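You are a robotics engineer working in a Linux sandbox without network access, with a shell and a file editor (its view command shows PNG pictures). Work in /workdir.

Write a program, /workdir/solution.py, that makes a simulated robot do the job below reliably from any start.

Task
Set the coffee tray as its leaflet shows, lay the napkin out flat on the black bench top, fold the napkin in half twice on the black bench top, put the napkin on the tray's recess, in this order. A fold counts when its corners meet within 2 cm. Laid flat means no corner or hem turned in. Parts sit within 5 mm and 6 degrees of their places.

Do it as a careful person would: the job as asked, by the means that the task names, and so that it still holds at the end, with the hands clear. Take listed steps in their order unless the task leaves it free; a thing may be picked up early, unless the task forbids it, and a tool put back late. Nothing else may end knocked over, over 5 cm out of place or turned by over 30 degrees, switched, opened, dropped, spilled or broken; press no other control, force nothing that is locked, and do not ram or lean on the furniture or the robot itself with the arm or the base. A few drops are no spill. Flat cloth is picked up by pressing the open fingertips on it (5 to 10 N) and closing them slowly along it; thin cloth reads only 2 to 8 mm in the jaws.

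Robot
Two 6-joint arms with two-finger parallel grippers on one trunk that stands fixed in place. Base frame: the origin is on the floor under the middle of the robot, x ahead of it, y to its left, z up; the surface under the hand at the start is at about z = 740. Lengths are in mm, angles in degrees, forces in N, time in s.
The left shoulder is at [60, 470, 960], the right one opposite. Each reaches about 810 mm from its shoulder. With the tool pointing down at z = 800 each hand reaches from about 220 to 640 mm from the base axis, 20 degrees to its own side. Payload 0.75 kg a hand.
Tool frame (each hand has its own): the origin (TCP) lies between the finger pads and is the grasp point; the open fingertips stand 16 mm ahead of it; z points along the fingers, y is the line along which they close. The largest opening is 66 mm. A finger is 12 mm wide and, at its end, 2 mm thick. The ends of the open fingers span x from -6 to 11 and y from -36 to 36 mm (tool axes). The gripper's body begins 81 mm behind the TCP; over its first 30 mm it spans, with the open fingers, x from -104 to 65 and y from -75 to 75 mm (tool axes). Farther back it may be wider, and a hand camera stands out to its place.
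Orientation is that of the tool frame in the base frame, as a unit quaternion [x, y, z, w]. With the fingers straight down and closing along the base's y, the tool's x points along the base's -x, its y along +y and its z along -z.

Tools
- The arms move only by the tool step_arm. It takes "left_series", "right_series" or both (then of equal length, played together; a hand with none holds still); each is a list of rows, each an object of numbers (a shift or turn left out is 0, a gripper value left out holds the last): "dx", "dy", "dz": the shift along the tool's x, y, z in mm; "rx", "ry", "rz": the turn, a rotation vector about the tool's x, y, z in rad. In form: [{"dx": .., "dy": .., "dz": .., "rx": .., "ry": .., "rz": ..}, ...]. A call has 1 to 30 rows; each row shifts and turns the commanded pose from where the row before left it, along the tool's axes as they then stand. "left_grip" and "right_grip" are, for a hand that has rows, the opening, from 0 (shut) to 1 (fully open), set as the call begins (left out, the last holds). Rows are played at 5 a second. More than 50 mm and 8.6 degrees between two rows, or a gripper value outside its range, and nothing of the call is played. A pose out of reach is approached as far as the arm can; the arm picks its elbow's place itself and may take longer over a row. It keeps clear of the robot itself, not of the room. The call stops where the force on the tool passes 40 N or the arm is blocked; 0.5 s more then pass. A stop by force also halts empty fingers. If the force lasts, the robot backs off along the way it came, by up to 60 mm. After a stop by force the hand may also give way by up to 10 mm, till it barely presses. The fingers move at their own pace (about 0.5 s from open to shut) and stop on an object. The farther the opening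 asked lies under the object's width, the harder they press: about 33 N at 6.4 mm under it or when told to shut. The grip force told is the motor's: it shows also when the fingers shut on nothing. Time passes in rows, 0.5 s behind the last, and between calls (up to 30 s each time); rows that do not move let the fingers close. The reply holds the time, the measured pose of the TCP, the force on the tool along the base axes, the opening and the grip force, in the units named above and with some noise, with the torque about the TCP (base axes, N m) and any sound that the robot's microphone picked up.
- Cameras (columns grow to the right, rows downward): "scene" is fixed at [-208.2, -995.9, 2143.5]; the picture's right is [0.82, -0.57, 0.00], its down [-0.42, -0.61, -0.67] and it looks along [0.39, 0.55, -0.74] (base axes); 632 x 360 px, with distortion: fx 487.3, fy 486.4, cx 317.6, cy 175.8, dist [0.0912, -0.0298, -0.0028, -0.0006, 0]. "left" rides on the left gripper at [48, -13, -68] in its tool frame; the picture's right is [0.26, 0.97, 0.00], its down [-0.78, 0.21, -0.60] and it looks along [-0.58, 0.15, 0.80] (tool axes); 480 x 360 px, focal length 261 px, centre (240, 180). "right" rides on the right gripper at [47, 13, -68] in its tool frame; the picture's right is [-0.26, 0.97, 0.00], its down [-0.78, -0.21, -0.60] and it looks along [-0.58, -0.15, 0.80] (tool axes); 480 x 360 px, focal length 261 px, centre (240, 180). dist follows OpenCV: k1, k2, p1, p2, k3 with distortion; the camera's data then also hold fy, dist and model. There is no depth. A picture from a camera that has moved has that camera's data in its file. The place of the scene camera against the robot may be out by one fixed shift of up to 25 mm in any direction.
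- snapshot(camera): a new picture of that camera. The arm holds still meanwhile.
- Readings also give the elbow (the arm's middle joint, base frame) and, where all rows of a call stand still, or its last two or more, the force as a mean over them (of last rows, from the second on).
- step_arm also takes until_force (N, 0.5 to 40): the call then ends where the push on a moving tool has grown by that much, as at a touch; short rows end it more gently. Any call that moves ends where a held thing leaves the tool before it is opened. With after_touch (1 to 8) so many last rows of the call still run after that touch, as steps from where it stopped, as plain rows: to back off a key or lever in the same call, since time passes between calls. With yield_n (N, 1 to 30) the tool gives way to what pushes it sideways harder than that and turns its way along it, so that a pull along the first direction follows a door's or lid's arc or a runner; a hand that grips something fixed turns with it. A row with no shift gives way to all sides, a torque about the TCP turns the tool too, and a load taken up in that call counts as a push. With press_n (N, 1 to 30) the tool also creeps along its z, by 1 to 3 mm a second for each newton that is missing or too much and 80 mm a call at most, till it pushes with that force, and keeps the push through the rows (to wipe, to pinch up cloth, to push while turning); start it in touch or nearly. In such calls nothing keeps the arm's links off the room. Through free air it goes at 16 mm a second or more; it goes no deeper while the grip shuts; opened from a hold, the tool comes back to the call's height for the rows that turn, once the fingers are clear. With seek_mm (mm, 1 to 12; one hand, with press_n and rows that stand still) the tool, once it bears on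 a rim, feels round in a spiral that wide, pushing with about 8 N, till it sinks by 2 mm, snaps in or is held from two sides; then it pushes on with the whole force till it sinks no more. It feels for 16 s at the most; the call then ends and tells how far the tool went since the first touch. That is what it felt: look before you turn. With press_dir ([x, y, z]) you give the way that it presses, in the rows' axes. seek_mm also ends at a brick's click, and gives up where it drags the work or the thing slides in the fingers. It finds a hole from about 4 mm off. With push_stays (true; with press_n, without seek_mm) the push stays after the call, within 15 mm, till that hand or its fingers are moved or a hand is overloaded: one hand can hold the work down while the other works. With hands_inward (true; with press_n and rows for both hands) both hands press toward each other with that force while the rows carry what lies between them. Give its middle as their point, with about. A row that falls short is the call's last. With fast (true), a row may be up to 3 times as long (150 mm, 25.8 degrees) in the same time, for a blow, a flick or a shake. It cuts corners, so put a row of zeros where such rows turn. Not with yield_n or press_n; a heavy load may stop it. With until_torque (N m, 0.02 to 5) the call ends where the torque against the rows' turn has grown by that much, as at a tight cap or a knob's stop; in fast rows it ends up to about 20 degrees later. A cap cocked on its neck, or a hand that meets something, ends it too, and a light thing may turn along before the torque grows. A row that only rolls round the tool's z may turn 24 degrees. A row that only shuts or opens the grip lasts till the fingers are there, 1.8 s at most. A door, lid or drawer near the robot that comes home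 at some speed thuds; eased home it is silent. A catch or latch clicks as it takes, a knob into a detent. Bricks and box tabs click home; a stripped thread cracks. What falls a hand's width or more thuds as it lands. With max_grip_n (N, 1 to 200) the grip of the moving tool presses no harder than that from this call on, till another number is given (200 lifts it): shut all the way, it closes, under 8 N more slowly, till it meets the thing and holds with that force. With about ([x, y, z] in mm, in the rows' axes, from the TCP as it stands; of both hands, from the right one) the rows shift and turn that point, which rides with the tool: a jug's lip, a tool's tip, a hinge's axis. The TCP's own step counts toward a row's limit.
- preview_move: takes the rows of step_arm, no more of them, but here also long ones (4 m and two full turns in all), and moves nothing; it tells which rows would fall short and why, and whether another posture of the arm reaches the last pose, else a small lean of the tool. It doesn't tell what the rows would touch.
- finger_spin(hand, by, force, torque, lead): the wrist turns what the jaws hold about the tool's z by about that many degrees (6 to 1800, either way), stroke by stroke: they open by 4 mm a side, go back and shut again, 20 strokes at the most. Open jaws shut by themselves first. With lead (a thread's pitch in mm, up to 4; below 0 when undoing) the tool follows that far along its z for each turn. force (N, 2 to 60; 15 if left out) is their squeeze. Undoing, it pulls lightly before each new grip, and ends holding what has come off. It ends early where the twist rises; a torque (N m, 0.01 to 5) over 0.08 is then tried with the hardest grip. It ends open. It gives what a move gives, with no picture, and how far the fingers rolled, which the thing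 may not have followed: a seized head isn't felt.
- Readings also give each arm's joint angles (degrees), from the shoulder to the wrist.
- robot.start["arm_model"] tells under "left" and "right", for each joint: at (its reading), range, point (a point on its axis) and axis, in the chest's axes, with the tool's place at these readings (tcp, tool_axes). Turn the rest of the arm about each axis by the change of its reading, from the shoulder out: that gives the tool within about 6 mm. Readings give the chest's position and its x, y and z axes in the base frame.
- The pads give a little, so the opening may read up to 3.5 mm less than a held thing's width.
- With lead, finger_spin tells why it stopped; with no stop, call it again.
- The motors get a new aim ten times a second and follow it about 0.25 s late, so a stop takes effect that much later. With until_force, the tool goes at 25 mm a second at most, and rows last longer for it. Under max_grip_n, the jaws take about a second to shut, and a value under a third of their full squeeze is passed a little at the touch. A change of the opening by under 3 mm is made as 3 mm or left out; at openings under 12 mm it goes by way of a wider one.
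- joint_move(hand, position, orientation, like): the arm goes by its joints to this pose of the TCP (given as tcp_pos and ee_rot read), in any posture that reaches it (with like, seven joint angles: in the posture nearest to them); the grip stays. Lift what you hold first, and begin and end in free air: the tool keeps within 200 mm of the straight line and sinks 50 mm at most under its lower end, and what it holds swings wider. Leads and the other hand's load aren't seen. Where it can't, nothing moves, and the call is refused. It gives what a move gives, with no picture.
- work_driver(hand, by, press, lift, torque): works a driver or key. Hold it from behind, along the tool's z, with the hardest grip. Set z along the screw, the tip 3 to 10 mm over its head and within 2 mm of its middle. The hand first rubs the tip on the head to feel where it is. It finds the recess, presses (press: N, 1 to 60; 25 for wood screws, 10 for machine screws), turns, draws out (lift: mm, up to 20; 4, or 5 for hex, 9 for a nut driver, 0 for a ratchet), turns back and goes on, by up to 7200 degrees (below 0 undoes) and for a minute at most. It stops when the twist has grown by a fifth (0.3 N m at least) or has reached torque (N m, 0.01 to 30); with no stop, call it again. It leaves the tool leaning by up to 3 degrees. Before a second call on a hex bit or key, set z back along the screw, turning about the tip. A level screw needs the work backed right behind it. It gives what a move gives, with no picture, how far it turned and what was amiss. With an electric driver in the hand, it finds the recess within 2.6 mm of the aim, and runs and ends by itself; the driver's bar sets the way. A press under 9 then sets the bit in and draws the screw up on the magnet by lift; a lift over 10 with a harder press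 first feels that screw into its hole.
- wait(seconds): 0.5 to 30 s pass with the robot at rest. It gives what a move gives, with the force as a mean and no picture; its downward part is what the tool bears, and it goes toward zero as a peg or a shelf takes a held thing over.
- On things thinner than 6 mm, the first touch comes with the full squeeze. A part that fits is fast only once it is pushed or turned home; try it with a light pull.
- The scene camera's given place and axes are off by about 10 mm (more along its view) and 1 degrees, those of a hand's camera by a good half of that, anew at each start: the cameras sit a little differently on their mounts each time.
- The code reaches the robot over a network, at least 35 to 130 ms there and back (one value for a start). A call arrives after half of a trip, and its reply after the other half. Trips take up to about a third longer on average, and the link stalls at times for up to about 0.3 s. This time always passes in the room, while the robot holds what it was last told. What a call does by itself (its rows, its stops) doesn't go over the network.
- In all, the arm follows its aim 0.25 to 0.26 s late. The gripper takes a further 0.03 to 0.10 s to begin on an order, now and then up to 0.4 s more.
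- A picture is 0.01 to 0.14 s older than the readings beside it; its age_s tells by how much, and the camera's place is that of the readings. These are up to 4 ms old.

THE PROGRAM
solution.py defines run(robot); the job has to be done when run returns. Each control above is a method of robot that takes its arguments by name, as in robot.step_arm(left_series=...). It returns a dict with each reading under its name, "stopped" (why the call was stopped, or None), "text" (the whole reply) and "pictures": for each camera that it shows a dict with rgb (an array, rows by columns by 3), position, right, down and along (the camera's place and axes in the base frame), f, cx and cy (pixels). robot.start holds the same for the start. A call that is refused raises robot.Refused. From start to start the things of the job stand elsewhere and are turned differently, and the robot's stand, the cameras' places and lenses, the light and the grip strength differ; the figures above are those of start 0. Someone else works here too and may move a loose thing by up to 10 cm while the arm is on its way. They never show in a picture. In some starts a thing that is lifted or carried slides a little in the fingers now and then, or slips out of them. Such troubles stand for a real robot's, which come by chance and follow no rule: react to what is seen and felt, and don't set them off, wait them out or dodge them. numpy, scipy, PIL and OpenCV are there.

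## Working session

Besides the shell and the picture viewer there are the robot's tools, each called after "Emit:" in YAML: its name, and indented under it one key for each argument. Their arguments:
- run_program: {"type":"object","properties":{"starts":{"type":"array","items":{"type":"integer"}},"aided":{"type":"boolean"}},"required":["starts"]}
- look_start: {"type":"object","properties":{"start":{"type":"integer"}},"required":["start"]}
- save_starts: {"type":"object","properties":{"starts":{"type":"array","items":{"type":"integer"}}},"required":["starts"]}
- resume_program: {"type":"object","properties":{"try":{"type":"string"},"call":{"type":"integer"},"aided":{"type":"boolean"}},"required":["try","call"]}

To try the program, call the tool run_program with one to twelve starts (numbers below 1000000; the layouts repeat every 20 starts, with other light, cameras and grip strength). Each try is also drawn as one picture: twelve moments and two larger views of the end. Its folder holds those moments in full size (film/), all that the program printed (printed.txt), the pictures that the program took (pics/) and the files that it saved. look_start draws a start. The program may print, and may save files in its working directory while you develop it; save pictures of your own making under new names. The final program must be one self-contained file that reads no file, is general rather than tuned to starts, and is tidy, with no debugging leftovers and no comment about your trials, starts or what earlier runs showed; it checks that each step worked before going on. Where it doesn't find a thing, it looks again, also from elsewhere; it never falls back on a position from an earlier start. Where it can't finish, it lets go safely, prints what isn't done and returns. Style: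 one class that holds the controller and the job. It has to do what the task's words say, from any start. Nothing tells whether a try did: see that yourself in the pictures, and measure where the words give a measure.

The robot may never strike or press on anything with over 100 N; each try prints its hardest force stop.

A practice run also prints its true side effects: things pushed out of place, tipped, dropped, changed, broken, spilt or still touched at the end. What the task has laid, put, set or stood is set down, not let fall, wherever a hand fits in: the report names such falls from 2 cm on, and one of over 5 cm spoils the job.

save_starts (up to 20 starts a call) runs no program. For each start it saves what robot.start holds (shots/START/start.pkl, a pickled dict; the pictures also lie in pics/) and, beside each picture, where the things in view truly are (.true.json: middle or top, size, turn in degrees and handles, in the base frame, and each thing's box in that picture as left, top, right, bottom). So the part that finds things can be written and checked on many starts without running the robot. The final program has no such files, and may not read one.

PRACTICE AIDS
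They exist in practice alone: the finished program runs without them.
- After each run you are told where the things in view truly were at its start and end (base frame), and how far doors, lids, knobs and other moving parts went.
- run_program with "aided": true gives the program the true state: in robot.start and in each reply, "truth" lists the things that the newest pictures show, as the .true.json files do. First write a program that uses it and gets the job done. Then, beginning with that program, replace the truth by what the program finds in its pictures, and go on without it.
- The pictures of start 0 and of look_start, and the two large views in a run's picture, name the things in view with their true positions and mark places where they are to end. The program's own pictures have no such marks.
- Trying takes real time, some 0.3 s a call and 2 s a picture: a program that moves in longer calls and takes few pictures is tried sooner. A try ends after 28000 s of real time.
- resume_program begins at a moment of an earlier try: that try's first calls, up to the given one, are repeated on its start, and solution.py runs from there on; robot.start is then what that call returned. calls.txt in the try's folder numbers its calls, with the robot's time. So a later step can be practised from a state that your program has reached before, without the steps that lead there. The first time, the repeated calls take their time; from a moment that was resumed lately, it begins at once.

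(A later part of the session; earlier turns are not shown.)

```bash
cd /workdir; for s in 40 42 46 48 51 53 54 55 56 57 58 59; do echo "== $s"; grep -hE " (SET|faults|COMB|SHAPE|present|FOLD2|RESULT)" runs/116_start$s/log.txt | cut -c1-130; done
```

```text
== 40
 517.4 #273 SET
 936.2 #472 faults 0.84 [0.8 0.4 0.6 0.3] [0.7 0.  0.2 0. ] [282. 241. 282. 276.] [1. 2. 5. 5.] [389. 375.]
 956.7 #484 faults 0.86 [1.  0.5 0.5 0.3] [0.6 0.5 0.2 0. ] [283. 247. 285. 274.] [6. 1. 6. 0.] [386. 384.]
 979.5 #498 faults 0.88 [1.1 0.6 0.4 0.3] [0.6 0.5 0.  0. ] [283. 250. 289. 276.] [4. 1. 4. 0.] [394. 383.]
 979.5 #498 COMB 1 153
1008.1 #510 faults 0.62 [0.3 0.9 0.4 0.4] [0.  0.1 0.  0.1] [283. 278. 168. 181.] [ 0.  0. 18. 25.] [290. 338.]
1381.7 #691 faults 0.83 [0.7 0.4 0.5 2.5] [0.6 0.1 0.2 0. ] [258. 291. 266. 264.] [ 7.  0. 24.  0.] [396. 366.]
1402.9 #704 faults 0.90 [0.7 0.3 0.5 2.5] [0.5 0.  0.3 0. ] [278. 290. 270. 278.] [ 3.  0. 22.  0.] [403. 386.]
1422.6 #716 faults 0.95 [0.5 0.3 0.4 0.6] [0.  0.  0.1 0. ] [289. 294. 272. 285.] [ 0.  0. 16.  0.] [407. 398.]
1422.6 #716 COMB 3 -49
1448.8 #728 faults 0.81 [0.5 0.3 0.5 0.6] [0. 0. 0. 0.] [283. 269. 223. 269.] [ 3.  0. 11.  0.] [385. 351.]
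1468.9 #740 faults 0.94 [0.5 0.4 0.4 0.6] [0. 0. 0. 0.] [290. 293. 257. 286.] [0. 0. 8. 0.] [403. 392.]
1488.7 #752 faults 0.97 [0.5 0.3 0.5 0.6] [0. 0. 0. 0.] [282. 289. 281. 285.] [2. 0. 0. 0.] [404. 401.]
1488.7 #752 present [-33. -52.   0.] 11 0.97 [[157.0, 108.0], [211.0, 333.0]]
1565.5 #789 SHAPE [150. 319.] [15. 24. 14. 22.] fill 0.902 turn 0 true [31, 34, 283, 296, 312, 266]
1708.6 #858 faults 0.88 [0.4 0.3 0.6 0.6] [0.2 0.  0.2 0. ] [284. 290. 253. 278.] [ 1.  0. 30.  0.] [400. 381.]
1727.9 #870 faults 0.91 [0.4 0.3 0.6 0.9] [0.2 0.  0.3 0. ] [286. 288. 269. 275.] [ 0.  0. 25.  1.] [399. 391.]
1748.1 #882 faults 0.95 [0.4 0.2 0.4 1.3] [0.2 0.  0.  0. ] [281. 291. 289. 270.] [2. 0. 0. 3.] [411. 388.]
1748.1 #882 COMB 3 -56
1777.9 #897 faults 0.82 [0.4 0.3 0.7 1.2] [0.1 0.  0.6 0. ] [281. 285. 211. 272.] [ 1.  0. 21.  0.] [389. 349.]
1799.4 #910 faults 0.94 [0.4 0.3 0.6 1.2] [0.  0.  0.2 0. ] [287. 292. 270. 274.] [0. 0. 4. 0.] [404. 389.]
1818.0 #922 faults 0.96 [0.5 0.3 0.6 1.2] [0.2 0.  0.1 0. ] [282. 289. 288. 275.] [1. 0. 0. 0.] [408. 394.]
1838.6 #934 faults 0.97 [0.4 0.3 0.5 1.2] [0. 0. 0. 0.] [288. 294. 287. 271.] [0. 0. 0. 1.] [409. 397.]
1838.6 #934 COMB 3 -31
1867.5 #949 faults 0.74 [0.5 0.3 0.6 0.3] [0.1 0.  0.3 0. ] [249. 281. 189. 278.] [15.  0. 24.  0.] [376. 330.]
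1889.0 #962 faults 0.87 [0.4 0.4 0.4 0.4] [0. 0. 0. 0.] [289. 293. 214. 284.] [ 0.  0. 20.  0.] [389. 373.]
1909.0 #974 faults 0.96 [0.6 0.4 0.5 1.3] [0.2 0.  0.  0. ] [282. 288. 286. 268.] [1. 0. 0. 0.] [404. 390.]
1928.0 #985 faults 0.98 [0.4 0.3 0.6 0.8] [0.1 0.  0.  0. ] [288. 291. 286. 276.] [0. 0. 0. 1.] [406. 401.]
1992.4 #1016 SHAPE [148. 303.] [ 8. 10.  5.  3.] fill 0.961 turn -1 true [6, 12, 290, 292, 295, 287]
2025.8 #1036 FOLD2 [138. 132.]
2054.5 #1051 RESULT Traceback (most recent call last):
== 42
 516.0 #269 SET
 714.1 #370 faults 0.79 [0.4 0.6 0.3 0.3] [1.  0.6 0.  0. ] [276. 289. 278. 223.] [7. 4. 0. 9.] [354. 396.]
 740.8 #385 faults 0.85 [0.3 0.4 0.3 0.2] [0.1 1.8 0.  0. ] [301. 278. 286. 246.] [16.  6.  0.  0.] [385. 401.]
 765.0 #400 faults 0.85 [0.4 0.8 0.2 0.3] [0.1 1.7 0.  0. ] [298. 289. 289. 239.] [18.  8.  0.  2.] [383. 406.]
 765.0 #400 COMB 0 -161
 795.0 #413 faults 0.74 [0.3 0.2 0.4 0.5] [0.  0.  0.9 0.4] [278. 223. 245. 278.] [ 0. 18.  2.  7.] [367. 355.]
 817.0 #427 faults 0.85 [0.8 0.4 2.5 0.3] [0.  0.  0.  0.2] [271. 294. 244. 273.] [ 0.  0.  4. 12.] [392. 374.]
 839.8 #443 faults 0.86 [0.7 0.7 0.2 0.3] [0.  0.  0.4 0.1] [270. 284. 246. 283.] [0. 1. 4. 6.] [394. 372.]
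 856.3 #454 faults 0.85 [0.7 0.3 0.4 0.4] [0.1 0.  0.9 0. ] [259. 295. 247. 279.] [ 0.  0.  3. 12.] [391. 375.]
 856.3 #454 COMB 3 -25
 882.1 #467 faults 0.67 [0.3 0.3 0.1 0.5] [0.  0.  0.7 0.2] [244. 287. 206. 249.] [ 4.  2.  9. 37.] [355. 342.]
 900.0 #479 faults 0.81 [0.6 0.3 0.3 0.3] [0.  0.  0.9 0. ] [256. 293. 247. 278.] [11.  3.  6. 13.] [384. 377.]
 922.0 #491 faults 0.86 [2.5 0.3 0.4 0.3] [0.  0.  0.5 0. ] [268. 298. 244. 289.] [0. 1. 6. 4.] [397. 381.]
 940.2 #502 faults 0.86 [2.5 0.3 0.4 0.2] [0.  0.  0.8 0. ] [260. 298. 246. 286.] [0. 0. 6. 4.] [394. 379.]
 959.9 #514 faults 0.87 [0.6 0.3 0.3 0.3] [0.  0.  0.8 0. ] [278. 296. 244. 281.] [0. 1. 6. 8.] [397. 380.]
 979.0 #526 faults 0.86 [0.7 0.2 0.3 0.4] [0.  0.  0.6 0. ] [279. 297. 242. 281.] [0. 1. 6. 9.] [395. 382.]
1514.2 #799 faults 0.81 [0.7 0.6 0.6 0.4] [0.2 1.4 0.  0. ] [279. 267. 242. 279.] [14.  0. 36.  0.] [352. 400.]
1533.9 #811 faults 0.89 [0.9 0.9 0.8 0.3] [0.  0.  0.2 0. ] [281. 274. 279. 274.] [ 0.  3. 27.  0.] [384. 399.]
1553.0 #823 faults 0.95 [0.7 1.  0.8 0.4] [0. 0. 0. 0.] [282. 276. 289. 284.] [0. 5. 3. 0.] [396. 403.]
1553.0 #823 COMB 2 44
1578.4 #835 faults 0.80 [0.7 0.2 0.8 0.4] [0.  0.2 0.  0. ] [256. 209. 286. 277.] [ 0. 19.  0.  0.] [357. 368.]
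1602.7 #850 faults 0.93 [0.7 0.7 0.7 0.4] [0. 0. 0. 0.] [278. 263. 287. 277.] [0. 8. 0. 0.] [391. 391.]
1626.1 #865 faults 0.90 [0.8 1.  0.8 0.5] [0. 0. 0. 0.] [260. 256. 291. 276.] [0. 1. 0. 0.] [388. 377.]
1645.5 #878 faults 0.95 [0.7 1.  0.7 0.3] [0. 0. 0. 0.] [279. 274. 293. 284.] [0. 6. 0. 0.] [391. 409.]
1645.5 #878 COMB 2 41
1671.4 #891 faults 0.75 [0.7 1.7 0.8 0.3] [0. 0. 0. 0.] [217. 213. 287. 276.] [ 8. 41.  0.  0.] [337. 359.]
1694.7 #906 faults 0.93 [0.8 1.  0.8 0.3] [0. 0. 0. 0.] [270. 274. 287. 269.] [0. 0. 0. 3.] [384. 394.]
1715.0 #918 faults 0.94 [0.7 0.5 0.7 0.3] [0. 0. 0. 0.] [267. 274. 291. 281.] [0. 2. 0. 0.] [391. 396.]
1733.8 #930 faults 0.96 [0.6 1.1 0.8 0.3] [0. 0. 0. 0.] [273. 272. 289. 287.] [0. 0. 0. 0.] [396. 397.]
1752.6 #943 faults 0.96 [0.7 1.5 0.7 0.3] [0. 0. 0. 0.] [272. 270. 292. 287.] [0. 0. 0. 0.] [393. 400.]
1771.5 #956 faults 0.96 [0.6 1.6 0.7 0.3] [0.  0.  0.  0.1] [276. 270. 295. 288.] [0. 3. 0. 0.] [393. 405.]
1771.5 #956 RESULT budget
== 46
 513.9 #288 SET
 915.3 #490 faults 0.89 [0.3 0.6 0.3 2.2] [1.  0.  0.3 0. ] [266. 292. 278. 269.] [24.  0.  0.  1.] [402. 379.]
 934.2 #503 faults 0.97 [0.1 0.4 0.2 0.5] [0.2 0.  0.2 0. ] [291. 291. 289. 285.] [0. 0. 0. 3.] [411. 407.]
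 989.2 #530 SHAPE [151. 305.] [17. 19. 12.  8.] fill 0.911 turn -3 true [21, 22, 280, 293, 298, 274]
1018.6 #548 FOLD2 [126. 141.]
1044.5 #561 RESULT Traceback (most recent call last):
== 48
 737.2 #385 RESULT Traceback (most recent call last):
== 51
 533.2 #277 SET
 720.5 #375 faults 0.91 [0.2 0.4 0.2 0.2] [1.1 0.  0.  0.1] [278. 290. 281. 266.] [ 0.  0.  0. 10.] [399. 388.]
 739.5 #387 faults 0.98 [0.1 0.5 0.2 0.2] [0.  0.  0.  0.2] [287. 287. 292. 294.] [0. 0. 0. 1.] [414. 405.]
 797.1 #413 SHAPE [151. 304.] [ 5. 15.  5.  3.] fill 0.952 turn 0 true [6, 13, 291, 297, 303, 285]
 825.7 #429 FOLD2 [141. 138.]
 853.2 #443 RESULT Traceback (most recent call last):
== 53
 873.8 #445 SET
1630.0 #826 RESULT budget
== 54
 550.5 #316 SET
 698.2 #387 faults 0.85 [1.2 0.5 0.7 0.5] [1.1 0.  0.6 0. ] [233. 294. 281. 273.] [0. 0. 1. 8.] [375. 388.]
 718.7 #398 faults 0.87 [1.1 0.3 0.5 0.4] [0.  0.1 0.  0. ] [249. 289. 282. 274.] [ 0.  0.  0. 11.] [376. 396.]
 740.8 #412 faults 0.93 [0.9 0.4 0.7 0.5] [0.  0.  0.5 0. ] [268. 296. 284. 279.] [0. 0. 4. 0.] [400. 397.]
 740.8 #412 COMB 0 -150
 772.2 #426 faults 0.62 [0.9 1.2 0.4 0.9] [0. 1. 0. 0.] [293. 215. 171. 224.] [ 0.  3. 23.  0.] [306. 321.]
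 909.7 #492 faults 0.84 [0.5 1.4 0.7 0.3] [0.6 2.1 0.  0.3] [259. 263. 258. 284.] [7. 0. 0. 5.] [382. 371.]
 927.6 #503 faults 0.83 [0.5 2.5 0.8 0.3] [0.5 0.  0.5 0.3] [261. 275. 253. 280.] [3. 1. 1. 6.] [379. 377.]
 950.5 #518 faults 0.93 [0.5 0.4 1.  0.4] [0.6 0.  0.  0.3] [282. 286. 258. 288.] [1. 0. 4. 5.] [384. 404.]
 974.5 #533 faults 0.96 [0.4 0.3 1.  0.4] [0.6 0.  0.  0.3] [288. 301. 260. 288.] [1. 0. 5. 5.] [399. 405.]
 974.5 #533 COMB 2 51
 999.1 #545 faults 0.74 [0.6 0.7 1.  0.4] [0.5 0.  0.  0.3] [280. 207. 248. 264.] [0. 1. 2. 0.] [348. 356.]
1020.1 #557 faults 0.88 [0.7 0.5 1.9 0.4] [0.  0.  0.  0.2] [290. 238. 258. 279.] [ 0. 69.  0.  0.] [368. 383.]
1044.8 #572 faults 0.96 [0.4 0.5 2.  0.4] [0.  0.  0.  0.3] [284. 282. 273. 281.] [0. 0. 0. 5.] [392. 400.]
1065.9 #584 faults 0.96 [0.5 0.5 1.4 0.4] [0.  0.  0.  0.3] [286. 294. 257. 287.] [0. 0. 3. 3.] [395. 400.]
1065.9 #584 COMB 2 37
1093.7 #598 faults 0.73 [0.4 0.7 0.9 0.4] [0.  0.  0.  0.4] [276. 195. 227. 284.] [0. 0. 8. 0.] [347. 340.]
1116.2 #612 faults 0.90 [0.4 0.5 1.7 0.4] [0.  0.  0.  0.2] [286. 255. 253. 288.] [ 0. 70.  0.  0.] [380. 384.]
1137.4 #625 faults 0.96 [0.4 0.5 1.  0.5] [0.  0.  0.  0.3] [287. 290. 255. 288.] [0. 0. 5. 2.] [395. 397.]
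1163.1 #643 faults 0.96 [0.4 0.5 2.4 0.4] [0.  0.  0.  0.2] [284. 280. 258. 290.] [0. 0. 0. 2.] [383. 403.]
1187.3 #658 faults 0.97 [0.3 0.3 1.7 0.3] [0.  0.  0.  0.2] [287. 291. 259. 285.] [0. 0. 0. 3.] [389. 404.]
1206.0 #669 faults 0.97 [0.3 0.4 0.8 0.4] [0.  0.  0.  0.3] [289. 298. 258. 290.] [0. 0. 8. 4.] [399. 403.]
1400.7 #775 faults 0.85 [0.8 0.9 0.3 1.2] [0.8 0.  0.4 0.9] [253. 286. 273. 273.] [ 1.  1.  0. 17.] [389. 378.]
1418.4 #786 faults 0.92 [0.6 1.5 0.3 1.1] [0.  0.  0.9 0.4] [267. 299. 282. 276.] [ 0.  3.  1. 10.] [405. 390.]
1437.6 #799 faults 0.90 [0.5 0.7 0.3 1. ] [0.1 0.  1.  0.3] [264. 286. 291. 281.] [ 0.  6.  2. 11.] [396. 396.]
1457.6 #810 faults 0.89 [0.5 1.  0.3 1. ] [0.3 0.  0.9 0.5] [261. 290. 285. 284.] [ 0.  6.  2. 15.] [399. 393.]
1481.0 #825 faults 0.90 [0.5 0.3 0.4 1. ] [0.1 0.1 0.3 0.1] [273. 280. 287. 276.] [6. 3. 0. 8.] [396. 394.]
1481.0 #825 COMB 0 -149
1509.3 #838 faults 0.67 [0.6 0.5 0.3 0.6] [0.  0.8 0.6 0.3] [214. 213. 280. 261.] [16. 21.  2.  0.] [330. 349.]
1533.0 #853 faults 0.73 [0.6 0.6 0.4 0.5] [0.  0.  0.5 0. ] [241. 215. 285. 253.] [ 3. 12.  2.  0.] [347. 354.]
1553.6 #865 faults 0.84 [0.6 0.6 0.5 0.5] [0.  0.  0.8 0. ] [281. 216. 292. 267.] [ 0. 15.  0.  0.] [388. 359.]
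1574.0 #879 faults 0.86 [0.5 0.2 0.4 0.6] [0.  0.3 0.6 0.3] [289. 246. 290. 272.] [ 0. 23.  9.  0.] [385. 392.]
1574.0 #879 COMB 2 42
1598.6 #891 faults 0.69 [0.5 0.9 0.3 0.4] [0.  1.2 0.4 0.1] [250. 174. 287. 258.] [ 3. 60.  0.  0.] [342. 341.]
1622.3 #906 faults 0.77 [0.5 0.4 0.7 0.4] [0.  0.4 0.5 0. ] [289. 195. 269. 259.] [ 0. 50.  0.  0.] [357. 359.]
1642.9 #917 faults 0.89 [0.5 0.2 0.8 0.5] [0.  0.3 0.4 0. ] [292. 239. 287. 271.] [ 0. 14.  0.  0.] [390. 381.]
1663.8 #930 faults 0.93 [0.5 0.3 0.3 0.6] [0.  0.1 0.5 0. ] [281. 274. 281. 264.] [0. 6. 0. 0.] [398. 380.]
1685.5 #945 faults 0.94 [0.5 0.5 0.4 0.4] [0.  0.7 0.5 0. ] [285. 285. 292. 272.] [ 0. 11.  1.  0.] [401. 401.]
1705.3 #958 faults 0.94 [0.4 0.5 0.4 0.4] [0.  0.4 0.5 0. ] [284. 282. 289. 273.] [0. 9. 2. 0.] [399. 399.]
1705.3 #958 RESULT budget
== 55
 463.4 #260 SET
 755.9 #410 faults 0.93 [0.3 0.4 0.4 0.3] [0.6 0.  0.  0.2] [283. 290. 284. 276.] [2. 0. 0. 8.] [407. 393.]
 775.3 #423 faults 0.96 [0.2 0.3 0.4 0.3] [0.5 0.  0.  0.4] [288. 286. 292. 290.] [3. 0. 0. 6.] [409. 408.]
 775.3 #423 present [ -6. -28.   0.] -4 0.96 [[160.0, 82.0], [156.0, 311.0]]
 845.2 #458 SHAPE [152. 308.] [13. 10.  4.  5.] fill 0.943 turn 0 true [14, 22, 289, 293, 302, 280]
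 891.3 #488 FOLD2 [138. 136.]
 917.8 #502 RESULT Traceback (most recent call last):
== 56
 512.2 #287 SET
 663.0 #365 faults 0.88 [0.6 2.  0.3 2.1] [0.9 0.  0.  0. ] [279. 252. 267. 269.] [0. 0. 0. 0.] [405. 347.]
 682.8 #379 faults 0.95 [0.5 2.5 0.3 0.3] [0.2 0.  0.  0. ] [263. 280. 290. 287.] [0. 0. 0. 3.] [411. 380.]
 701.0 #391 faults 0.96 [0.5 2.4 0.3 0.3] [0.2 0.  0.  0. ] [271. 288. 291. 282.] [0. 0. 0. 4.] [413. 386.]
 701.0 #391 COMB 1 143
 728.9 #403 faults 0.73 [0.3 0.6 3.9 0.3] [0.  0.3 0.  0.1] [281. 247. 187. 273.] [ 0.  0. 24.  0.] [312. 376.]
 749.0 #416 faults 0.84 [0.4 0.7 2.5 0.6] [0.  0.3 0.  0. ] [287. 282. 217. 276.] [ 0.  0. 22.  0.] [357. 391.]
 768.8 #430 faults 0.95 [0.5 0.6 2.3 0.9] [0.  0.1 0.  0. ] [290. 291. 256. 282.] [0. 0. 4. 0.] [388. 402.]
 787.7 #442 faults 0.97 [0.4 0.6 1.3 2.5] [0.  0.3 0.  0. ] [287. 292. 268. 267.] [0. 0. 0. 0.] [399. 389.]
 810.6 #457 faults 0.94 [0.4 1.3 1.6 0.2] [0. 0. 0. 0.] [291. 272. 259. 285.] [0. 0. 9. 2.] [381. 401.]
 810.6 #457 COMB 2 82
 837.7 #470 faults 0.77 [0.4 0.5 2.3 0.2] [0. 0. 0. 0.] [271. 214. 239. 290.] [ 0.  8. 14.  0.] [338. 372.]
 860.1 #483 faults 0.89 [0.4 0.6 2.3 0.2] [0. 0. 0. 0.] [292. 232. 265. 294.] [0. 5. 1. 0.] [377. 386.]
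 879.3 #495 faults 0.97 [0.4 0.6 2.5 0.2] [0. 0. 0. 0.] [290. 271. 283. 291.] [0. 0. 0. 0.] [397. 405.]
 898.8 #507 faults 0.98 [0.4 0.7 0.7 0.2] [0. 0. 0. 0.] [287. 285. 287. 290.] [0. 0. 1. 0.] [403. 408.]
 951.9 #533 SHAPE [149. 308.] [ 4.  9. 27. 16.] fill 0.938 turn -1 true [9, 38, 272, 294, 304, 263]
1122.3 #620 faults 0.83 [1.  0.4 3.4 0.9] [1.1 0.1 0.  0.6] [281. 253. 259. 253.] [8. 0. 0. 4.] [370. 370.]
1140.0 #631 faults 0.89 [0.8 0.4 0.9 1. ] [0.6 0.1 0.  0.7] [289. 291. 278. 251.] [ 0.  0. 13.  4.] [402. 380.]
1162.8 #646 faults 0.94 [0.7 0.2 0.9 0.8] [0.3 0.  0.  0. ] [290. 296. 280. 258.] [0. 0. 6. 4.] [406. 388.]
1162.8 #646 COMB 3 -56
1188.6 #659 faults 0.76 [0.8 0.4 0.4 0.9] [0.6 0.  0.  0.4] [267. 280. 228. 256.] [13.  0. 20.  0.] [378. 349.]
1206.9 #671 faults 0.91 [0.6 0.3 0.5 1. ] [0.3 0.  0.  0.3] [289. 285. 281. 261.] [0. 0. 9. 1.] [401. 388.]
1225.2 #684 faults 0.92 [0.7 0.3 0.5 2.5] [0.4 0.  0.  0. ] [288. 286. 281. 264.] [ 1.  0. 10.  1.] [401. 391.]
1243.6 #697 faults 0.92 [0.7 0.4 0.6 2.5] [0.4 0.  0.  0. ] [289. 286. 281. 264.] [ 1.  0. 10.  1.] [402. 390.]
1243.6 #697 COMB 3 -50
1269.4 #710 faults 0.76 [0.7 0.4 0.4 2.5] [0.5 0.  0.  0. ] [281. 260. 217. 260.] [ 7.  0. 18.  0.] [378. 338.]
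1288.1 #723 faults 0.94 [0.7 0.4 0.5 2.5] [0.3 0.1 0.  0. ] [290. 279. 279. 263.] [0. 1. 0. 0.] [400. 385.]
1306.7 #735 faults 0.96 [0.6 0.4 0.9 2.5] [0.2 0.1 0.  0. ] [291. 293. 276. 262.] [0. 0. 0. 2.] [403. 389.]
1325.6 #748 faults 0.96 [0.6 0.4 0.7 1.6] [0.3 0.1 0.  0. ] [290. 287. 277. 270.] [0. 0. 0. 0.] [403. 391.]
1346.5 #760 faults 0.95 [0.5 0.4 0.6 2.5] [0.3 0.1 0.  0. ] [293. 287. 271. 268.] [0. 0. 0. 0.] [408. 383.]
1369.2 #775 faults 0.97 [0.5 0.4 0.7 1.6] [0.2 0.1 0.  0. ] [295. 294. 274. 270.] [0. 0. 0. 1.] [408. 391.]
1521.5 #852 faults 0.85 [0.5 0.6 0.4 0.6] [0.9 0.  0.  0. ] [279. 273. 278. 257.] [ 0.  3.  0. 35.] [404. 363.]
1540.2 #864 faults 0.94 [0.5 0.9 0.2 0.6] [0.5 0.1 0.  0.2] [287. 264. 287. 282.] [0. 8. 0. 1.] [412. 380.]
1558.7 #877 faults 0.96 [0.4 1.1 0.3 0.5] [0.4 0.  0.  0.1] [290. 269. 292. 289.] [0. 6. 0. 2.] [415. 390.]
1558.7 #877 COMB 1 148
1588.0 #890 faults 0.75 [0.5 0.7 0.6 0.7] [0.  0.6 0.  0.3] [285. 277. 204. 257.] [ 0.  0. 28. 18.] [337. 381.]
1607.6 #901 faults 0.86 [0.5 0.6 2.1 0.5] [0.  0.5 0.  0.1] [292. 275. 222. 284.] [ 0.  0. 19.  0.] [368. 388.]
1627.8 #914 faults 0.95 [0.5 0.8 0.4 0.6] [0.  0.6 0.  0.2] [286. 285. 286. 283.] [0. 0. 1. 0.] [399. 407.]
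1680.9 #940 SHAPE [151. 305.] [ 7.  4. 13.  9.] fill 0.934 turn -1 true [9, 45, 272, 292, 301, 263]
1726.7 #970 FOLD2 [141. 134.]
1756.8 #986 RESULT Traceback (most recent call last):
== 57
 480.6 #252 SET
 643.5 #334 faults 0.84 [0.3 0.6 0.6 1.1] [0.6 0.  1.3 0. ] [252. 281. 265. 273.] [4. 0. 1. 0.] [392. 365.]
 666.2 #349 faults 0.97 [0.4 0.4 0.4 0.4] [0.5 0.3 0.2 0. ] [289. 288. 291. 287.] [0. 0. 0. 3.] [412. 403.]
 685.7 #361 faults 0.98 [0.4 0.3 0.4 0.5] [0.3 0.  0.2 0. ] [292. 293. 290. 285.] [0. 0. 0. 4.] [412. 408.]
 742.6 #386 SHAPE [150. 306.] [ 5. 12.  3.  3.] fill 0.963 turn -1 true [11, 21, 293, 294, 303, 284]
 773.5 #404 FOLD2 [138. 135.]
 800.5 #417 RESULT Traceback (most recent call last):
== 58
 460.7 #254 SET
1088.0 #574 faults 0.93 [0.3 0.3 1.  0.3] [0. 0. 0. 0.] [285. 283. 272. 286.] [ 0.  0. 10.  4.] [392. 404.]
1108.1 #586 faults 0.96 [0.2 0.3 2.5 0.2] [0. 0. 0. 0.] [285. 280. 283. 290.] [0. 0. 1. 3.] [399. 405.]
1127.5 #598 faults 0.97 [0.2 0.3 0.9 0.3] [0.1 0.  0.  0. ] [290. 285. 287. 293.] [0. 0. 0. 4.] [409. 408.]
1127.5 #598 COMB 2 47
1155.5 #612 faults 0.77 [0.2 1.1 2.  0.4] [0.2 1.2 0.  0. ] [225. 282. 246. 276.] [27.  0. 28.  0.] [349. 380.]
1176.0 #624 faults 0.95 [0.2 0.7 2.1 0.4] [0.1 0.1 0.  0. ] [280. 287. 269. 288.] [0. 0. 1. 2.] [396. 399.]
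1195.1 #636 faults 0.96 [0.3 0.8 1.7 0.5] [0.2 0.3 0.  0. ] [288. 284. 274. 289.] [0. 0. 6. 0.] [404. 399.]
1218.9 #651 faults 0.95 [0.3 0.3 0.6 0.2] [0.1 0.  0.3 0. ] [280. 299. 285. 287.] [ 1.  0. 10.  5.] [412. 401.]
1240.8 #666 faults 0.97 [0.2 0.5 0.8 0.1] [0.1 0.2 0.  0.1] [281. 297. 286. 293.] [2. 0. 7. 4.] [409. 409.]
1240.8 #666 present [-71. -38.   0.] -15 0.97 [[247.0, 91.0], [200.0, 320.0]]
1310.8 #702 SHAPE [152. 301.] [ 3. 10.  8.  2.] fill 0.950 turn 0 true [1, 15, 291, 296, 296, 291]
1338.7 #718 FOLD2 [140. 139.]
1367.3 #733 RESULT Traceback (most recent call last):
== 59
 496.4 #277 SET
 637.8 #348 faults 0.83 [0.9 0.2 0.2 0.1] [0.1 0.  0.4 0.1] [228. 295. 293. 271.] [13.  0.  0. 14.] [389. 377.]
 663.3 #362 faults 0.82 [1.  0.4 0.3 0.1] [2.1 0.  0.6 0. ] [235. 289. 291. 283.] [21.  0.  0. 10.] [404. 370.]
 683.8 #374 faults 0.83 [2.5 0.2 0.5 0.1] [0.  0.  0.4 0. ] [238. 291. 291. 272.] [16.  0.  0. 12.] [400. 371.]
 705.3 #388 faults 0.95 [0.5 0.2 0.5 0.2] [0.7 0.  0.2 0. ] [276. 290. 292. 291.] [0. 0. 1. 6.] [410. 402.]
 727.4 #402 faults 0.97 [0.6 0.3 0.5 0.2] [0.7 0.  0.2 0. ] [291. 292. 293. 287.] [0. 0. 0. 7.] [416. 406.]
 749.6 #416 faults 0.97 [0.7 0.3 0.5 0.2] [0.8 0.  0.1 0. ] [293. 292. 294. 288.] [0. 1. 0. 8.] [417. 408.]
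 801.5 #441 SHAPE [158. 306.] [ 2. 11. 13. 10.] fill 0.915 turn 1 true [17, 27, 293, 294, 281, 305]
 829.8 #458 FOLD2 [152. 129.]
 857.9 #473 RESULT Traceback (most recent call last):
```

```bash
cd /workdir; grep -hE " tray " runs/116_start*/log.txt | sed -E 's/array.*\]\)\)//' | awk '{print $4,$5,$6,$7,$8,$9}' | sed 's/[(,]//g' | awk '{printf "%s/%s=%.2f  ", $1,$2,$1/$2; if (NR%10==0) print ""}'; echo; sed -n 1,400p runs/116_start48/log.txt | grep -vE "calibrate|measure" | cut -c1-170 | sed -n 1,50p; ls runs/116_start48 runs/116_start48/pics | head -60
```

```text
45/45=1.00  32/32=1.00  23/23=1.00  44/45=0.98  11/12=0.92  4/6=0.67  14/14=1.00  15/16=0.94  9/9=1.00  64/66=0.97  
10/11=0.91  72/77=0.94  52/53=0.98  44/44=1.00  35/37=0.95  59/62=0.95  48/50=0.96  14/15=0.93  17/17=1.00  15/15=1.00  
45/46=0.98  51/53=0.96  37/38=0.97  54/58=0.93  35/36=0.97  21/21=1.00  23/26=0.88  22/23=0.96  15/15=1.00  44/45=0.98  
45/49=0.92  2/36=0.06  2/45=0.04  1/37=0.03  31/31=1.00  20/21=0.95  22/23=0.96  26/26=1.00  44/46=0.96  24/26=0.92  
31/36=0.86  25/25=1.00  27/30=0.90  19/20=0.95  6/7=0.86  14/15=0.93  15/15=1.00  9/10=0.90  46/53=0.87  46/50=0.92  
39/39=1.00  53/58=0.91  19/19=1.00  37/38=0.97  35/37=0.95  33/39=0.85  45/45=1.00  44/45=0.98  36/36=1.00  45/46=0.98  
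38/39=0.97  26/27=0.96  14/15=0.93  13/14=0.93  24/25=0.96  47/50=0.94  46/52=0.88  48/50=0.96  39/41=0.95  39/40=0.97  
56/57=0.98  54/54=1.00  13/14=0.93  18/19=0.95  13/13=1.00  52/54=0.96  67/69=0.97  29/29=1.00  27/28=0.96  22/24=0.92  
9/9=1.00  14/17=0.82  16/16=1.00  11/12=0.92  30/31=0.97  42/44=0.95  12/12=1.00  38/39=0.97  21/22=0.95  53/56=0.95  
48/49=0.98  12/13=0.92  16/16=1.00  13/14=0.93  46/48=0.96  71/76=0.93  40/41=0.98  39/40=0.97  33/36=0.92  13/13=1.00  
25/26=0.96  18/18=1.00  14/15=0.93  48/48=1.00  51/54=0.94  44/47=0.94  13/15=0.87  59/60=0.98  51/52=0.98  16/18=0.89  
16/17=0.94  16/16=1.00  52/52=1.00  36/44=0.82  30/31=0.97  24/25=0.96  19/19=1.00  6/6=1.00  14/15=0.93  15/15=1.00  
9/9=1.00  
  90.4 #40 CHECKPOINT cal call 40
 102.3 #50 MOVE glass right -168.0 -39.0 18 lift 30 cost 34 [589.   3. 748.]
 123.1 #58 at [ 0.05 -0.56 -0.96] 5
 125.2 #60 gripped 43.4 18.4 [0.1  1.22 0.1 ]
 129.7 #62 in hand glass 0.88/43 [ 3.52 -0.1  -1.99] [-0.61  0.7 ] true [3.3 2.9 2.4] y t1
 129.7 #62 tray (44, 45, array([-0. , -0.2, -1.2,  0.1, -0.7,  0. ])) [-0.07  0.1   0.01]
 138.4 #68 over [-0.21  0.37 11.3 ] 6
 141.0 #69 down [-0.48  0.64  1.62] [-7.2, -7.2, 6.0]
 155.4 #76 CHECK glass [-0.63  3.39] free [-1.73  0.9   1.37] [-0.45  0.06] 0.53 0.0 true [-1.5  2.2  0. ] y t0
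 155.4 #76 CHECKPOINT glass call 76
 155.4 #76 MOVE dish right 84.0 21.0 -42 lift 30 cost 27 [590. -69. 748.]
 164.4 #81 at [ 1.14 -0.45  1.15] 2
 166.6 #83 gripped 47.5 18.9 [ 0.3   0.29 -0.01]
 170.8 #85 in hand dish 0.81/48 [ 2.88 -0.74  3.89] [-2.03  1.54] true [-1.2 -1.4 -7.1] y t3
 170.8 #85 tray (45, 49, array([-0.7, -0.1, -0.6, -0. , -0.2, -0.2])) [0.51 0.07 0.09]
 173.9 #87 over [-0.21  0.07  8.95] 2
 176.3 #88 down [0.72 0.66 0.76] [-10.7, -8.3, 3.4]
 184.8 #94 CHECK dish [0.19 0.81] free [-0.86  0.6   0.88] [-0.11  1.47] 0.71 0.0 true [-0.5  1.   0. ] y t0
 184.8 #94 CHECKPOINT dish call 94
 184.8 #94 MOVE candle right 18.0 21.0 24 lift 34 cost 22 [590. -69. 752.]
 198.2 #101 at [-0.38  0.8   0.67] 4
 200.2 #103 gripped 36.7 19.4 [-0.2  -0.68 -0.9 ]
 205.0 #105 in hand candle 0.47/38 [ 0.23  0.58 -4.22] [ 7.56 -9.26] true [ -6.6 -32.9  -7.8] y t2
 205.0 #105 tray (2, 36, array([ 2.4,  0.2,  1.1, -0.1, -0.1,  0.3])) [0. 0. 0.]
 215.1 #112 over [ 0.22  0.53 12.09] 7
 217.7 #113 down [2.98 3.02 8.01] [-3.4, -1.7, 9.8]
 220.5 #115 again [2.14 2.34 6.4 ] [4.8, 4.8, 13.1]
 237.3 #116 seek [1.18 0.82 5.09] [-10.7, -8.3, 9.1] None [[-0.4, -0.5, -1.1]]
 247.1 #123 CHECK candle [ 3.64 -0.11] free [0.01 0.15 3.54] [-0.09  0.56] 0.93 0.0 true [ -6.8 -44.7   2. ] y t0
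 247.1 #123 CHECKPOINT candle call 123
 247.1 #123 MOVE pumpkin right 18.0 12.0 28 lift 30 cost 13 [ 590. -142.  748.]
 252.7 #126 !! OFF saucer [-34.2 -19.    0. ] y t0
 252.7 #126 !! OFF lid [-35.1 -28.2  -0. ] y t0
 252.7 #126 !! OFF pot [-25.  -22.8  -0.1] y t0
 252.7 #126 !! OFF jug [-24.7  -9.6  -0. ] y-8 t0
 252.7 #126 !! OFF cup [-32.9  -8.2  -0. ] y-5 t0
 252.7 #126 !! OFF pumpkin [-30.2 -46.1  -0. ] y-6 t0
 252.7 #126 !! OFF candle [-10.5 -44.5   2. ] y t0
 259.6 #130 at [-0.26  1.36  1.16] 7
 261.8 #132 gripped 49.4 18.0 [ 0.51 -0.22 -1.02]
 265.2 #134 in hand pumpkin 0.90/49 [ 0.45 -0.53 -0.78] [0.01 0.  ] true [-14.4 -44.4  -0.7] y-7 t0
 265.2 #134 tray (2, 45, array([-1.8, -2.1, -0.7,  0. ,  0. , -0.2])) [0. 0. 0.]
 275.4 #141 over [-1.64 -0.48  8.88] 7
 278.0 #142 down [3.43 2.91 5.71] [7.7, 4.4, 11.2]
 280.8 #144 again [1.82 1.9  5.74] [11.0, 6.3, 12.7]
 297.6 #145 seek [0.59 0.39 5.85] [-10.0, -6.0, 6.1] None [[-0.2, -1.0, 0.0]]
 308.0 #152 CHECK pumpkin [ -1.16 -13.83] free [ -2.59 -15.37   3.12] [ 0.01 -0.01] 0.61 3.8 true [-18.8 -62.1 -22. ] y-10 t50
 318.2 #158 CHECK pumpkin [ -1.44 -14.21] free [ -1.32 -14.04  -0.93] [ 0.02 -0.01] 0.57 3.8 true [-18.8 -62.1 -22. ] y-10 t50
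 318.2 #158 MOVE pumpkin right 42.0 12.0 -4 lift 22 cost 13 [ 590. -142.  748.]
 323.4 #161 !! OFF saucer [-34.2 -19.    0. ] y t0
runs/116_start48:
calls.txt
ck_cal.pkl
ck_candle.pkl
ck_dish.pkl
ck_glass.pkl
film
film.png
log.pkl
log.txt
pics
printed.txt
solution.py

runs/116_start48/pics:
000_left.json
000_left.png
000_right.json
000_right.png
000_scene.json
000_scene.png
006_scene.json
006_scene.png
008_right.json
008_right.png
012_left.json
012_left.png
015_left.json
015_left.png
017_left.json
017_left.png
020_left.json
020_left.png
022_left.json
022_left.png
026_left.json
026_left.png
029_left.json
029_left.png
033_right.json
033_right.png
036_right.json
036_right.png
038_right.json
038_right.png
041_right.json
041_right.png
043_right.json
043_right.png
046_right.json
046_right.png
050_right.json
050_right.png
054_right.json
054_right.png
057_right.json
057_right.png
059_right.json
059_right.png
061_right.json
```

```bash
cd /workdir; sed -n 40,241p src/10_arm.py; cat /tmp/gl.py; cat dev/dry.py
```

```text
        lean, base = spin([errors[9], errors[10], 0.0]), self.shoulder(hand)
        return self.inverse(hand, base + lean.T @ (position - base - errors[6:9]), lean.T @ axes) - errors[:6]

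    def reaches(self, hand, position, axes, margin=0.0):
        """Whether the joints allow this pose, with the gripper clear of the robot's stand."""
        q = self.joints_for(hand, position, axes)
        x, _, z = self.forward(hand, q)[0] - 100 * axes[:, 2]
        clear = z > 1000 or x > STAND_X - 0.45 * max(z - 857, 0)
        return bool(clear and np.all(q > JOINT_LOW + margin) and np.all(q < JOINT_HIGH - margin))

    def joints(self, hand):
        return self.inverse(hand, *self.reading[hand])

    def pose(self, hand):
        return self.true_pose(hand, self.joints(hand))

    def camera_on_tool(self, hand, errors=None):
        errors = self.estimate[ERRORS[hand]] if errors is None else errors
        return self.mount[hand][0] + errors[11:14], spin(errors[14:17]) @ self.mount[hand][1]

    # ---------------------------------------------------------------- motion

    def note(self, reply):
        for hand in SIDE:
            axes = Rotation.from_quat(reply[hand + "_ee_rot"]).as_matrix()
            self.reading[hand] = np.array(reply[hand + "_tcp_pos"], float), axes
            self.gap[hand] = reply[hand + "_finger_gap"]
        self.reply = reply

    def dead_band(self, hand, q):
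        """Middle and half width of the range in which a joint's command may lie off its angle at rest."""
        upper, fore, tool = np.sin(np.radians([q[1] + 11.3, q[1] + q[2], q[1] + q[2] + q[4]]))
        weight = 6.2 * upper + 3.6 * fore + 0.65 * tool + 0.12  # rough torque at the shoulder, N m
        low, high = self.friction[hand]
        half = np.array([0.1, 0.45 + 0.05 * weight, 0.3, 0.15, 0.2, 0.2])
        return (np.array([0.0, -0.1 - 0.15 * weight, -0.25, 0.0, 0.0, 0.0]) + (high + low) / 2,
                np.maximum(half + (high - low) / 2, 0.4 * half))

    def play(self, aims, gap=None, step=48.0, **options):
        """Sends each hand in `aims` through its commanded joint angles; tells whether no stop came."""
        rows, poses = {hand: [] for hand in aims}, {hand: [self.command[hand]] for hand in aims}
        for postures in zip(*aims.values()):
            moves = []
            for hand, q in zip(aims, postures):
                (position, axes), (goal, goal_axes) = poses[hand][-1], self.forward(hand, q)
                moves.append((goal - position, spin_vector(axes.T @ goal_axes)))
            count = int(max(max(1, np.ceil(length(a) / step), np.ceil(length(b) / 8.4)) for a, b in moves))
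            for hand, (shift, rotation) in zip(aims, moves):
                for _ in range(count):
                    position, axes = poses[hand][-1]
                    values = np.r_[axes.T @ shift, np.radians(rotation)] / count
                    rows[hand].append(dict(zip(("dx", "dy", "dz", "rx", "ry", "rz"), values.tolist())))
                    poses[hand].append((position + shift / count, axes @ spin(rotation / count)))
        if gap is not None:
            options.update({hand + "_grip": float(np.clip(gap / OPENING, 0, 1)) for hand in aims})
        for first in range(0, max(map(len, rows.values())), 30):
            series = {hand + "_series": rows[hand][first:first + 30] for hand in aims}
            self.note(self.robot.step_arm(**series, **options))
            if self.reply["stopped"] or any("out of reach" in key for key in self.reply):
                self.command.update({hand: self.reading[hand] for hand in aims})
                self.adrift.update(aims)
                self.log("STOPPED", self.reply["stopped"], [v for k, v in self.reply.items() if "out of reach" in k]) #DEV
                return False
            self.command.update({hand: poses[hand][:first + 31][-1] for hand in aims})
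        return True

    def give(self, hand, q, force):
        """Angles by which the soft joints must be led for the fingertips to exert this force."""
        poses = [self.forward(hand, q + 0.01 * e) for e in np.vstack([np.zeros(6), np.eye(6)])]
        tips = np.array([position + axes @ TIP for position, axes in poses])
        return COMPLIANCE * ((tips[1:] - tips[0]) @ force) / np.radians(0.01) / 1000

    def follow(self, paths, rest=0, **options):
        """Moves each hand through the joint angles of its path, leading each joint by its friction.

        `rest` more rows let the arm come to a stand, and the friction is learnt from where it does.
        """
        aims, ways = {hand: [] for hand in paths}, {}
        for hand, path in paths.items():
            if hand in self.adrift and self.tip(hand)[2] > RIM_Z + 60:
                self.take_posture(hand, self.joints(hand))
            first = before = self.joints(hand)
            middle, half = self.dead_band(hand, before)
            drag = np.clip((self.inverse(hand, *self.command[hand]) - before - middle) / half, -1, 1)
            for q in path + path[-1:] * rest:
                middle, half = self.dead_band(hand, q)
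                drag = np.clip(drag + (q - before) / 0.12, -1, 1)
                aims[hand].append(q + middle + half * drag)
                before = q
            ways[hand] = np.where((before - first) * drag > 1.0, np.trunc(drag), 0)
        if not self.play(aims, **options):
            return False
        for hand, way in ways.items():
            if rest and hand not in self.adrift and self.tip(hand)[2] > BENCH_Z + 10:
                short = np.clip(paths[hand][-1] - self.joints(hand), -0.6, 0.6)
                self.friction[hand] += 0.3 * short * np.array([way < 0, way > 0])
        return True

    def bear_down(self, hand, force, floor, tries=5):
        """Leads the fingertips down until they press with this force; `floor` is where they should touch."""
        felt = self.reply[hand + "_ft_force"][2] - FREE_FORCE
        for _ in range(tries):
            q, (position, axes) = self.joints(hand), self.pose(hand)
            air = np.clip(self.tip(hand)[2] - floor, 0, 8) if felt < 2.5 else 0.0
            lead = self.joints_for(hand, position - air * UP, axes) - q + self.give(hand, q, (felt - force) * UP)
            aim = self.inverse(hand, *self.command[hand]) + lead
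            if not self.play({hand: [aim, aim, aim]}):
                return False
            felt = self.reply.get(hand + "_mean force", self.reply[hand + "_ft_force"])[2] - FREE_FORCE
            if felt > force - 1.5:
                return True
        return False

    def straight(self, hand, start, goal, step):
        """Joint angles along the straight line between two tool poses."""
        rotation = spin_vector(start[1].T @ goal[1])
        count = int(max(1, np.ceil(length(goal[0] - start[0]) / step), np.ceil(length(rotation) / 7.0)))
        return [self.joints_for(hand, start[0] + (goal[0] - start[0]) * t, start[1] @ spin(rotation * t))
                for t in np.arange(1, count + 1) / count]

    def sweep(self, hand, start, goal, step=38.0):
        """Joint angles evenly spaced between two postures."""
        ways = [self.forward(hand, start + (goal - start) * t) for t in np.linspace(0, 1, 5)]
        travel = sum(length(b[0] - a[0]) for a, b in zip(ways, ways[1:]))
        turning = sum(length(spin_vector(a[1].T @ b[1])) for a, b in zip(ways, ways[1:]))
        count = int(max(1, np.ceil(travel / step), np.ceil(turning / 7.2)))
        return [start + (goal - start) * t for t in np.arange(1, count + 1) / count]

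    def line_to(self, hand, position, axes=None, step=25.0, **options):
        start = self.pose(hand)
        goal = np.asarray(position, float), start[1] if axes is None else axes
        return self.follow({hand: self.straight(hand, start, goal, step)}, **options)

    def swing_to(self, hand, position, axes, **options):
        """Takes an empty hand to a pose by its joints, arching over what stands in the way."""
        start, goal = self.joints(hand), self.joints_for(hand, np.asarray(position, float), axes)
        path = self.sweep(hand, start, goal)
        share = np.arange(1, len(path) + 1) / len(path)

        def room(q):
            pose = self.true_pose(hand, q)
            return min(self.clearance(*pose, OPENING), self.room_beside(hand, *pose))

        least = min(25.0, room(start) - 2, room(goal) - 2)
        arches = [list(path - np.outer(np.sqrt(4 * share * (1 - share)), [0, arch, 0, 0, 0, 0])) for arch in range(0, 31, 5)]
        clear = next((arch for arch in arches if all(room(q) > least for q in arch)), None)
        if not clear: self.log("NO ARCH", hand, [round(min(map(room, arch))) for arch in arches], round(least)) #DEV
        return self.follow({hand: clear or max(arches, key=lambda arch: min(map(room, arch)))}, **options)

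    def set_gap(self, hand, gap, **options):
        return self.play({hand: [self.inverse(hand, *self.command[hand])]}, gap=gap, **options)

    def take_posture(self, hand, q):
        """Commands joint angles outright, which also makes the commanded pose known after a stop."""
        position, axes = self.forward(hand, q + self.dead_band(hand, q)[0])
        try:
            self.note(self.robot.joint_move(hand=hand, position=position.tolist(), like=np.insert(q, 2, 0).tolist(),
                                            orientation=Rotation.from_matrix(axes).as_quat().tolist()))
            self.command[hand] = self.reading[hand] if self.reply["stopped"] else (position, axes)
            self.adrift.discard(hand)
            return not self.reply["stopped"]
        except self.robot.Refused as refusal:
            self.log("REFUSED", refusal) #DEV
            return False

    def settle(self, hand, position, axes, point=np.zeros(3), within=(0.8, 1.5, 1.0), tries=6):
        """Works a point of the tool onto its place against the joints' friction.

        `within` holds the level distance, the height and the angle that may remain.
        """
        scale, boldness, step = np.repeat(within, (2, 1, 3)), np.full(6, 0.7), np.zeros(6)

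        def miss(q):
            now, now_axes = self.true_pose(hand, q)
            return np.r_[now + now_axes @ point - position - axes @ point, spin_vector(now_axes @ axes.T)] / scale

        for attempt in range(tries + 1):
            q = self.joints(hand)
            left = miss(q)
            self.trace.append(left * scale) #DEV
            if max(length(left[:2]), abs(left[2]), length(left[3:])) < 1:
                return True
            slopes = np.array([miss(q + 0.01 * e) - left for e in np.eye(6)]).T / 0.01
            before, step = step, -np.linalg.solve(slopes.T @ slopes + np.diag([1, 8, 3, 1, 1, 1]), slopes.T @ left)
            boldness[step * before < -0.01] *= 0.6
            aim = self.inverse(hand, *self.command[hand])
            middle, half = self.dead_band(hand, q)
            slack = np.maximum(half - np.sign(step) * (aim - q - middle), 0) * (np.abs(step) > 0.25 * half)
            if attempt == tries or not self.play({hand: [aim + step + boldness * np.sign(step) * slack] * 4}):
                return False

    def park(self, hand):
        position = np.array([270.0, -440.0 * SIDE[hand], 1020.0])
        for _ in range(3):
            if length(self.pose(hand)[0] - position) < 40 or self.swing_to(hand, position, tool_axes(0)):
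                return
            self.line_to(hand, self.pose(hand)[0] + [0, -70 * SIDE[hand], 20])

    def use(self, hand):
        """Gives one hand the whole bench."""
        self.park(OTHER[hand])

import sys; sys.path.insert(0,'/workdir/dev')
import pickle,numpy as np,cv2
src=open('/workdir/solution.py').read(); ns={}; exec(src,ns)
from lib import load
J=ns['CoffeeTrayJob'].__new__(ns['CoffeeTrayJob']); st=pickle.load(open('/workdir/runs/115_start5/ck_c78.pkl','rb'))[0]; J.__dict__.update(st)
J.log=lambda *a:print(*a)
L=load('/workdir/runs/115_start5/log.pkl'); n=0; V=[]
for name,kw,r in L:
    if name=='note': continue
    n+=name!='start'
    if 'left_tcp_pos' in r: J.note(r)
    if name=='snapshot' and kw['camera']=='left':
        V.append(J.napkin_view(J.make_view('left',r['pictures']['left'])))
        if n in (78,106,151,164,176):
            o=J.napkin_outline(V[-2:]); J.faults(o)
"""dry.py RUN CALL : runs solution.py against a crude stand-in (ideal arms, napkin drawn as a still quad) to catch coding errors"""
import sys,os,runpy,numpy as np,cv2,time; sys.path.insert(0,'/workdir/dev')
from lib import load,Rot
import job
L=load(f'/workdir/runs/{sys.argv[1]}/log.pkl'); N=int(sys.argv[2])
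calls=[r for n,k,r in L if n!='note']; first=int(sys.argv[3]) if len(sys.argv)>3 else 0
calls=calls[:N-first+1]
class Dry:
    class Refused(Exception): pass
    def __init__(s):
        s.state=dict(next(r for r in calls[::-1] if 'left_tcp_pos' in r)); s.state.pop('pictures',None); s.start={**calls[0],**s.state}
        s.truth=next((r['truth'] for r in calls[::-1] if any(t['name']=='napkin' for t in r.get('truth') or [])),[])
        s.mount=job.CoffeeTrayJob(type('F',(),{'start':load('/workdir/runs/035_start2/log.pkl')[0][2]})).mount; s.n=0; s.rows=0
    def rep(s,**k): s.n+=1; return {**s.state,'stopped':None,'truth':s.truth,**k}
    def pose(s,h): return np.array(s.state[h+'_tcp_pos'],float),Rot.from_quat(s.state[h+'_ee_rot']).as_matrix()
    def step_arm(s,**kw):
        for h in ('left','right'):
            p,R=s.pose(h)
            for r in kw.get(h+'_series',[]):
                d=np.array([r.get(k,0) for k in('dx','dy','dz')]); w=[r.get(k,0) for k in('rx','ry','rz')]
                assert np.linalg.norm(d)<50.01*(3 if kw.get('fast') else 1) and np.isfinite(d).all(); p=p+R@d; R=R@Rot.from_rotvec(w).as_matrix(); s.rows+=1
            s.state[h+'_tcp_pos']=p; s.state[h+'_ee_rot']=Rot.from_matrix(R).as_quat(); s.state[h+'_ft_force']=[0,0,float(np.clip(748-(p+16*R[:,2])[2],0,20))*3]; s.state.pop(h+'_mean force',None)
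            if h+'_grip' in kw: s.state[h+'_finger_gap']=max(2,66*kw[h+'_grip'])
        return s.rep()
    def joint_move(s,hand,position,orientation,like=None): s.state[hand+'_tcp_pos']=position; s.state[hand+'_ee_rot']=orientation; return s.rep()
    def wait(s,**k): return s.rep()
    def snapshot(s,camera):
        h='left' if camera=='scene' else camera
        p,R=s.pose(h); e=p+R@s.mount[h][0]; A=R@s.mount[h][1]; im=np.full((360,480,3),70,np.uint8)
        for t in s.truth:
            if t['name']=='napkin':
                c=np.array(t['own_corners'],float); c=c.mean(0)+1.05*(c-c.mean(0)) if t['lies_open']>0.6 else np.array(t['centre'])+np.array([[-74,-74,0],[74,-74,0],[74,74,0],[-74,74,0]])*[1,2 if t['lies_open']>.35 else 1,1]; c[:,2]=741; l=(c-e)@A; l[:,2]=np.maximum(l[:,2],5); cv2.fillPoly(im,[(l[:,:2]/l[:,2:]*261+[240,180]).astype(np.int32)],(220,110,50))
        s.n+=1; return dict(stopped=None,truth=s.truth,pictures={camera:dict(rgb=im,position=e,right=A[:,0],down=A[:,1],along=A[:,2],f=261,cx=240,cy=180)})
os.makedirs('/tmp/dry',exist_ok=True); os.chdir('/tmp/dry'); os.system('rm -f /tmp/dry/*'); r=Dry(); t=time.time()
runpy.run_path('/workdir/solution.py')['run'](r); print('dry ok: calls',r.n,'rows',r.rows,'cpu',round(time.time()-t))
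```

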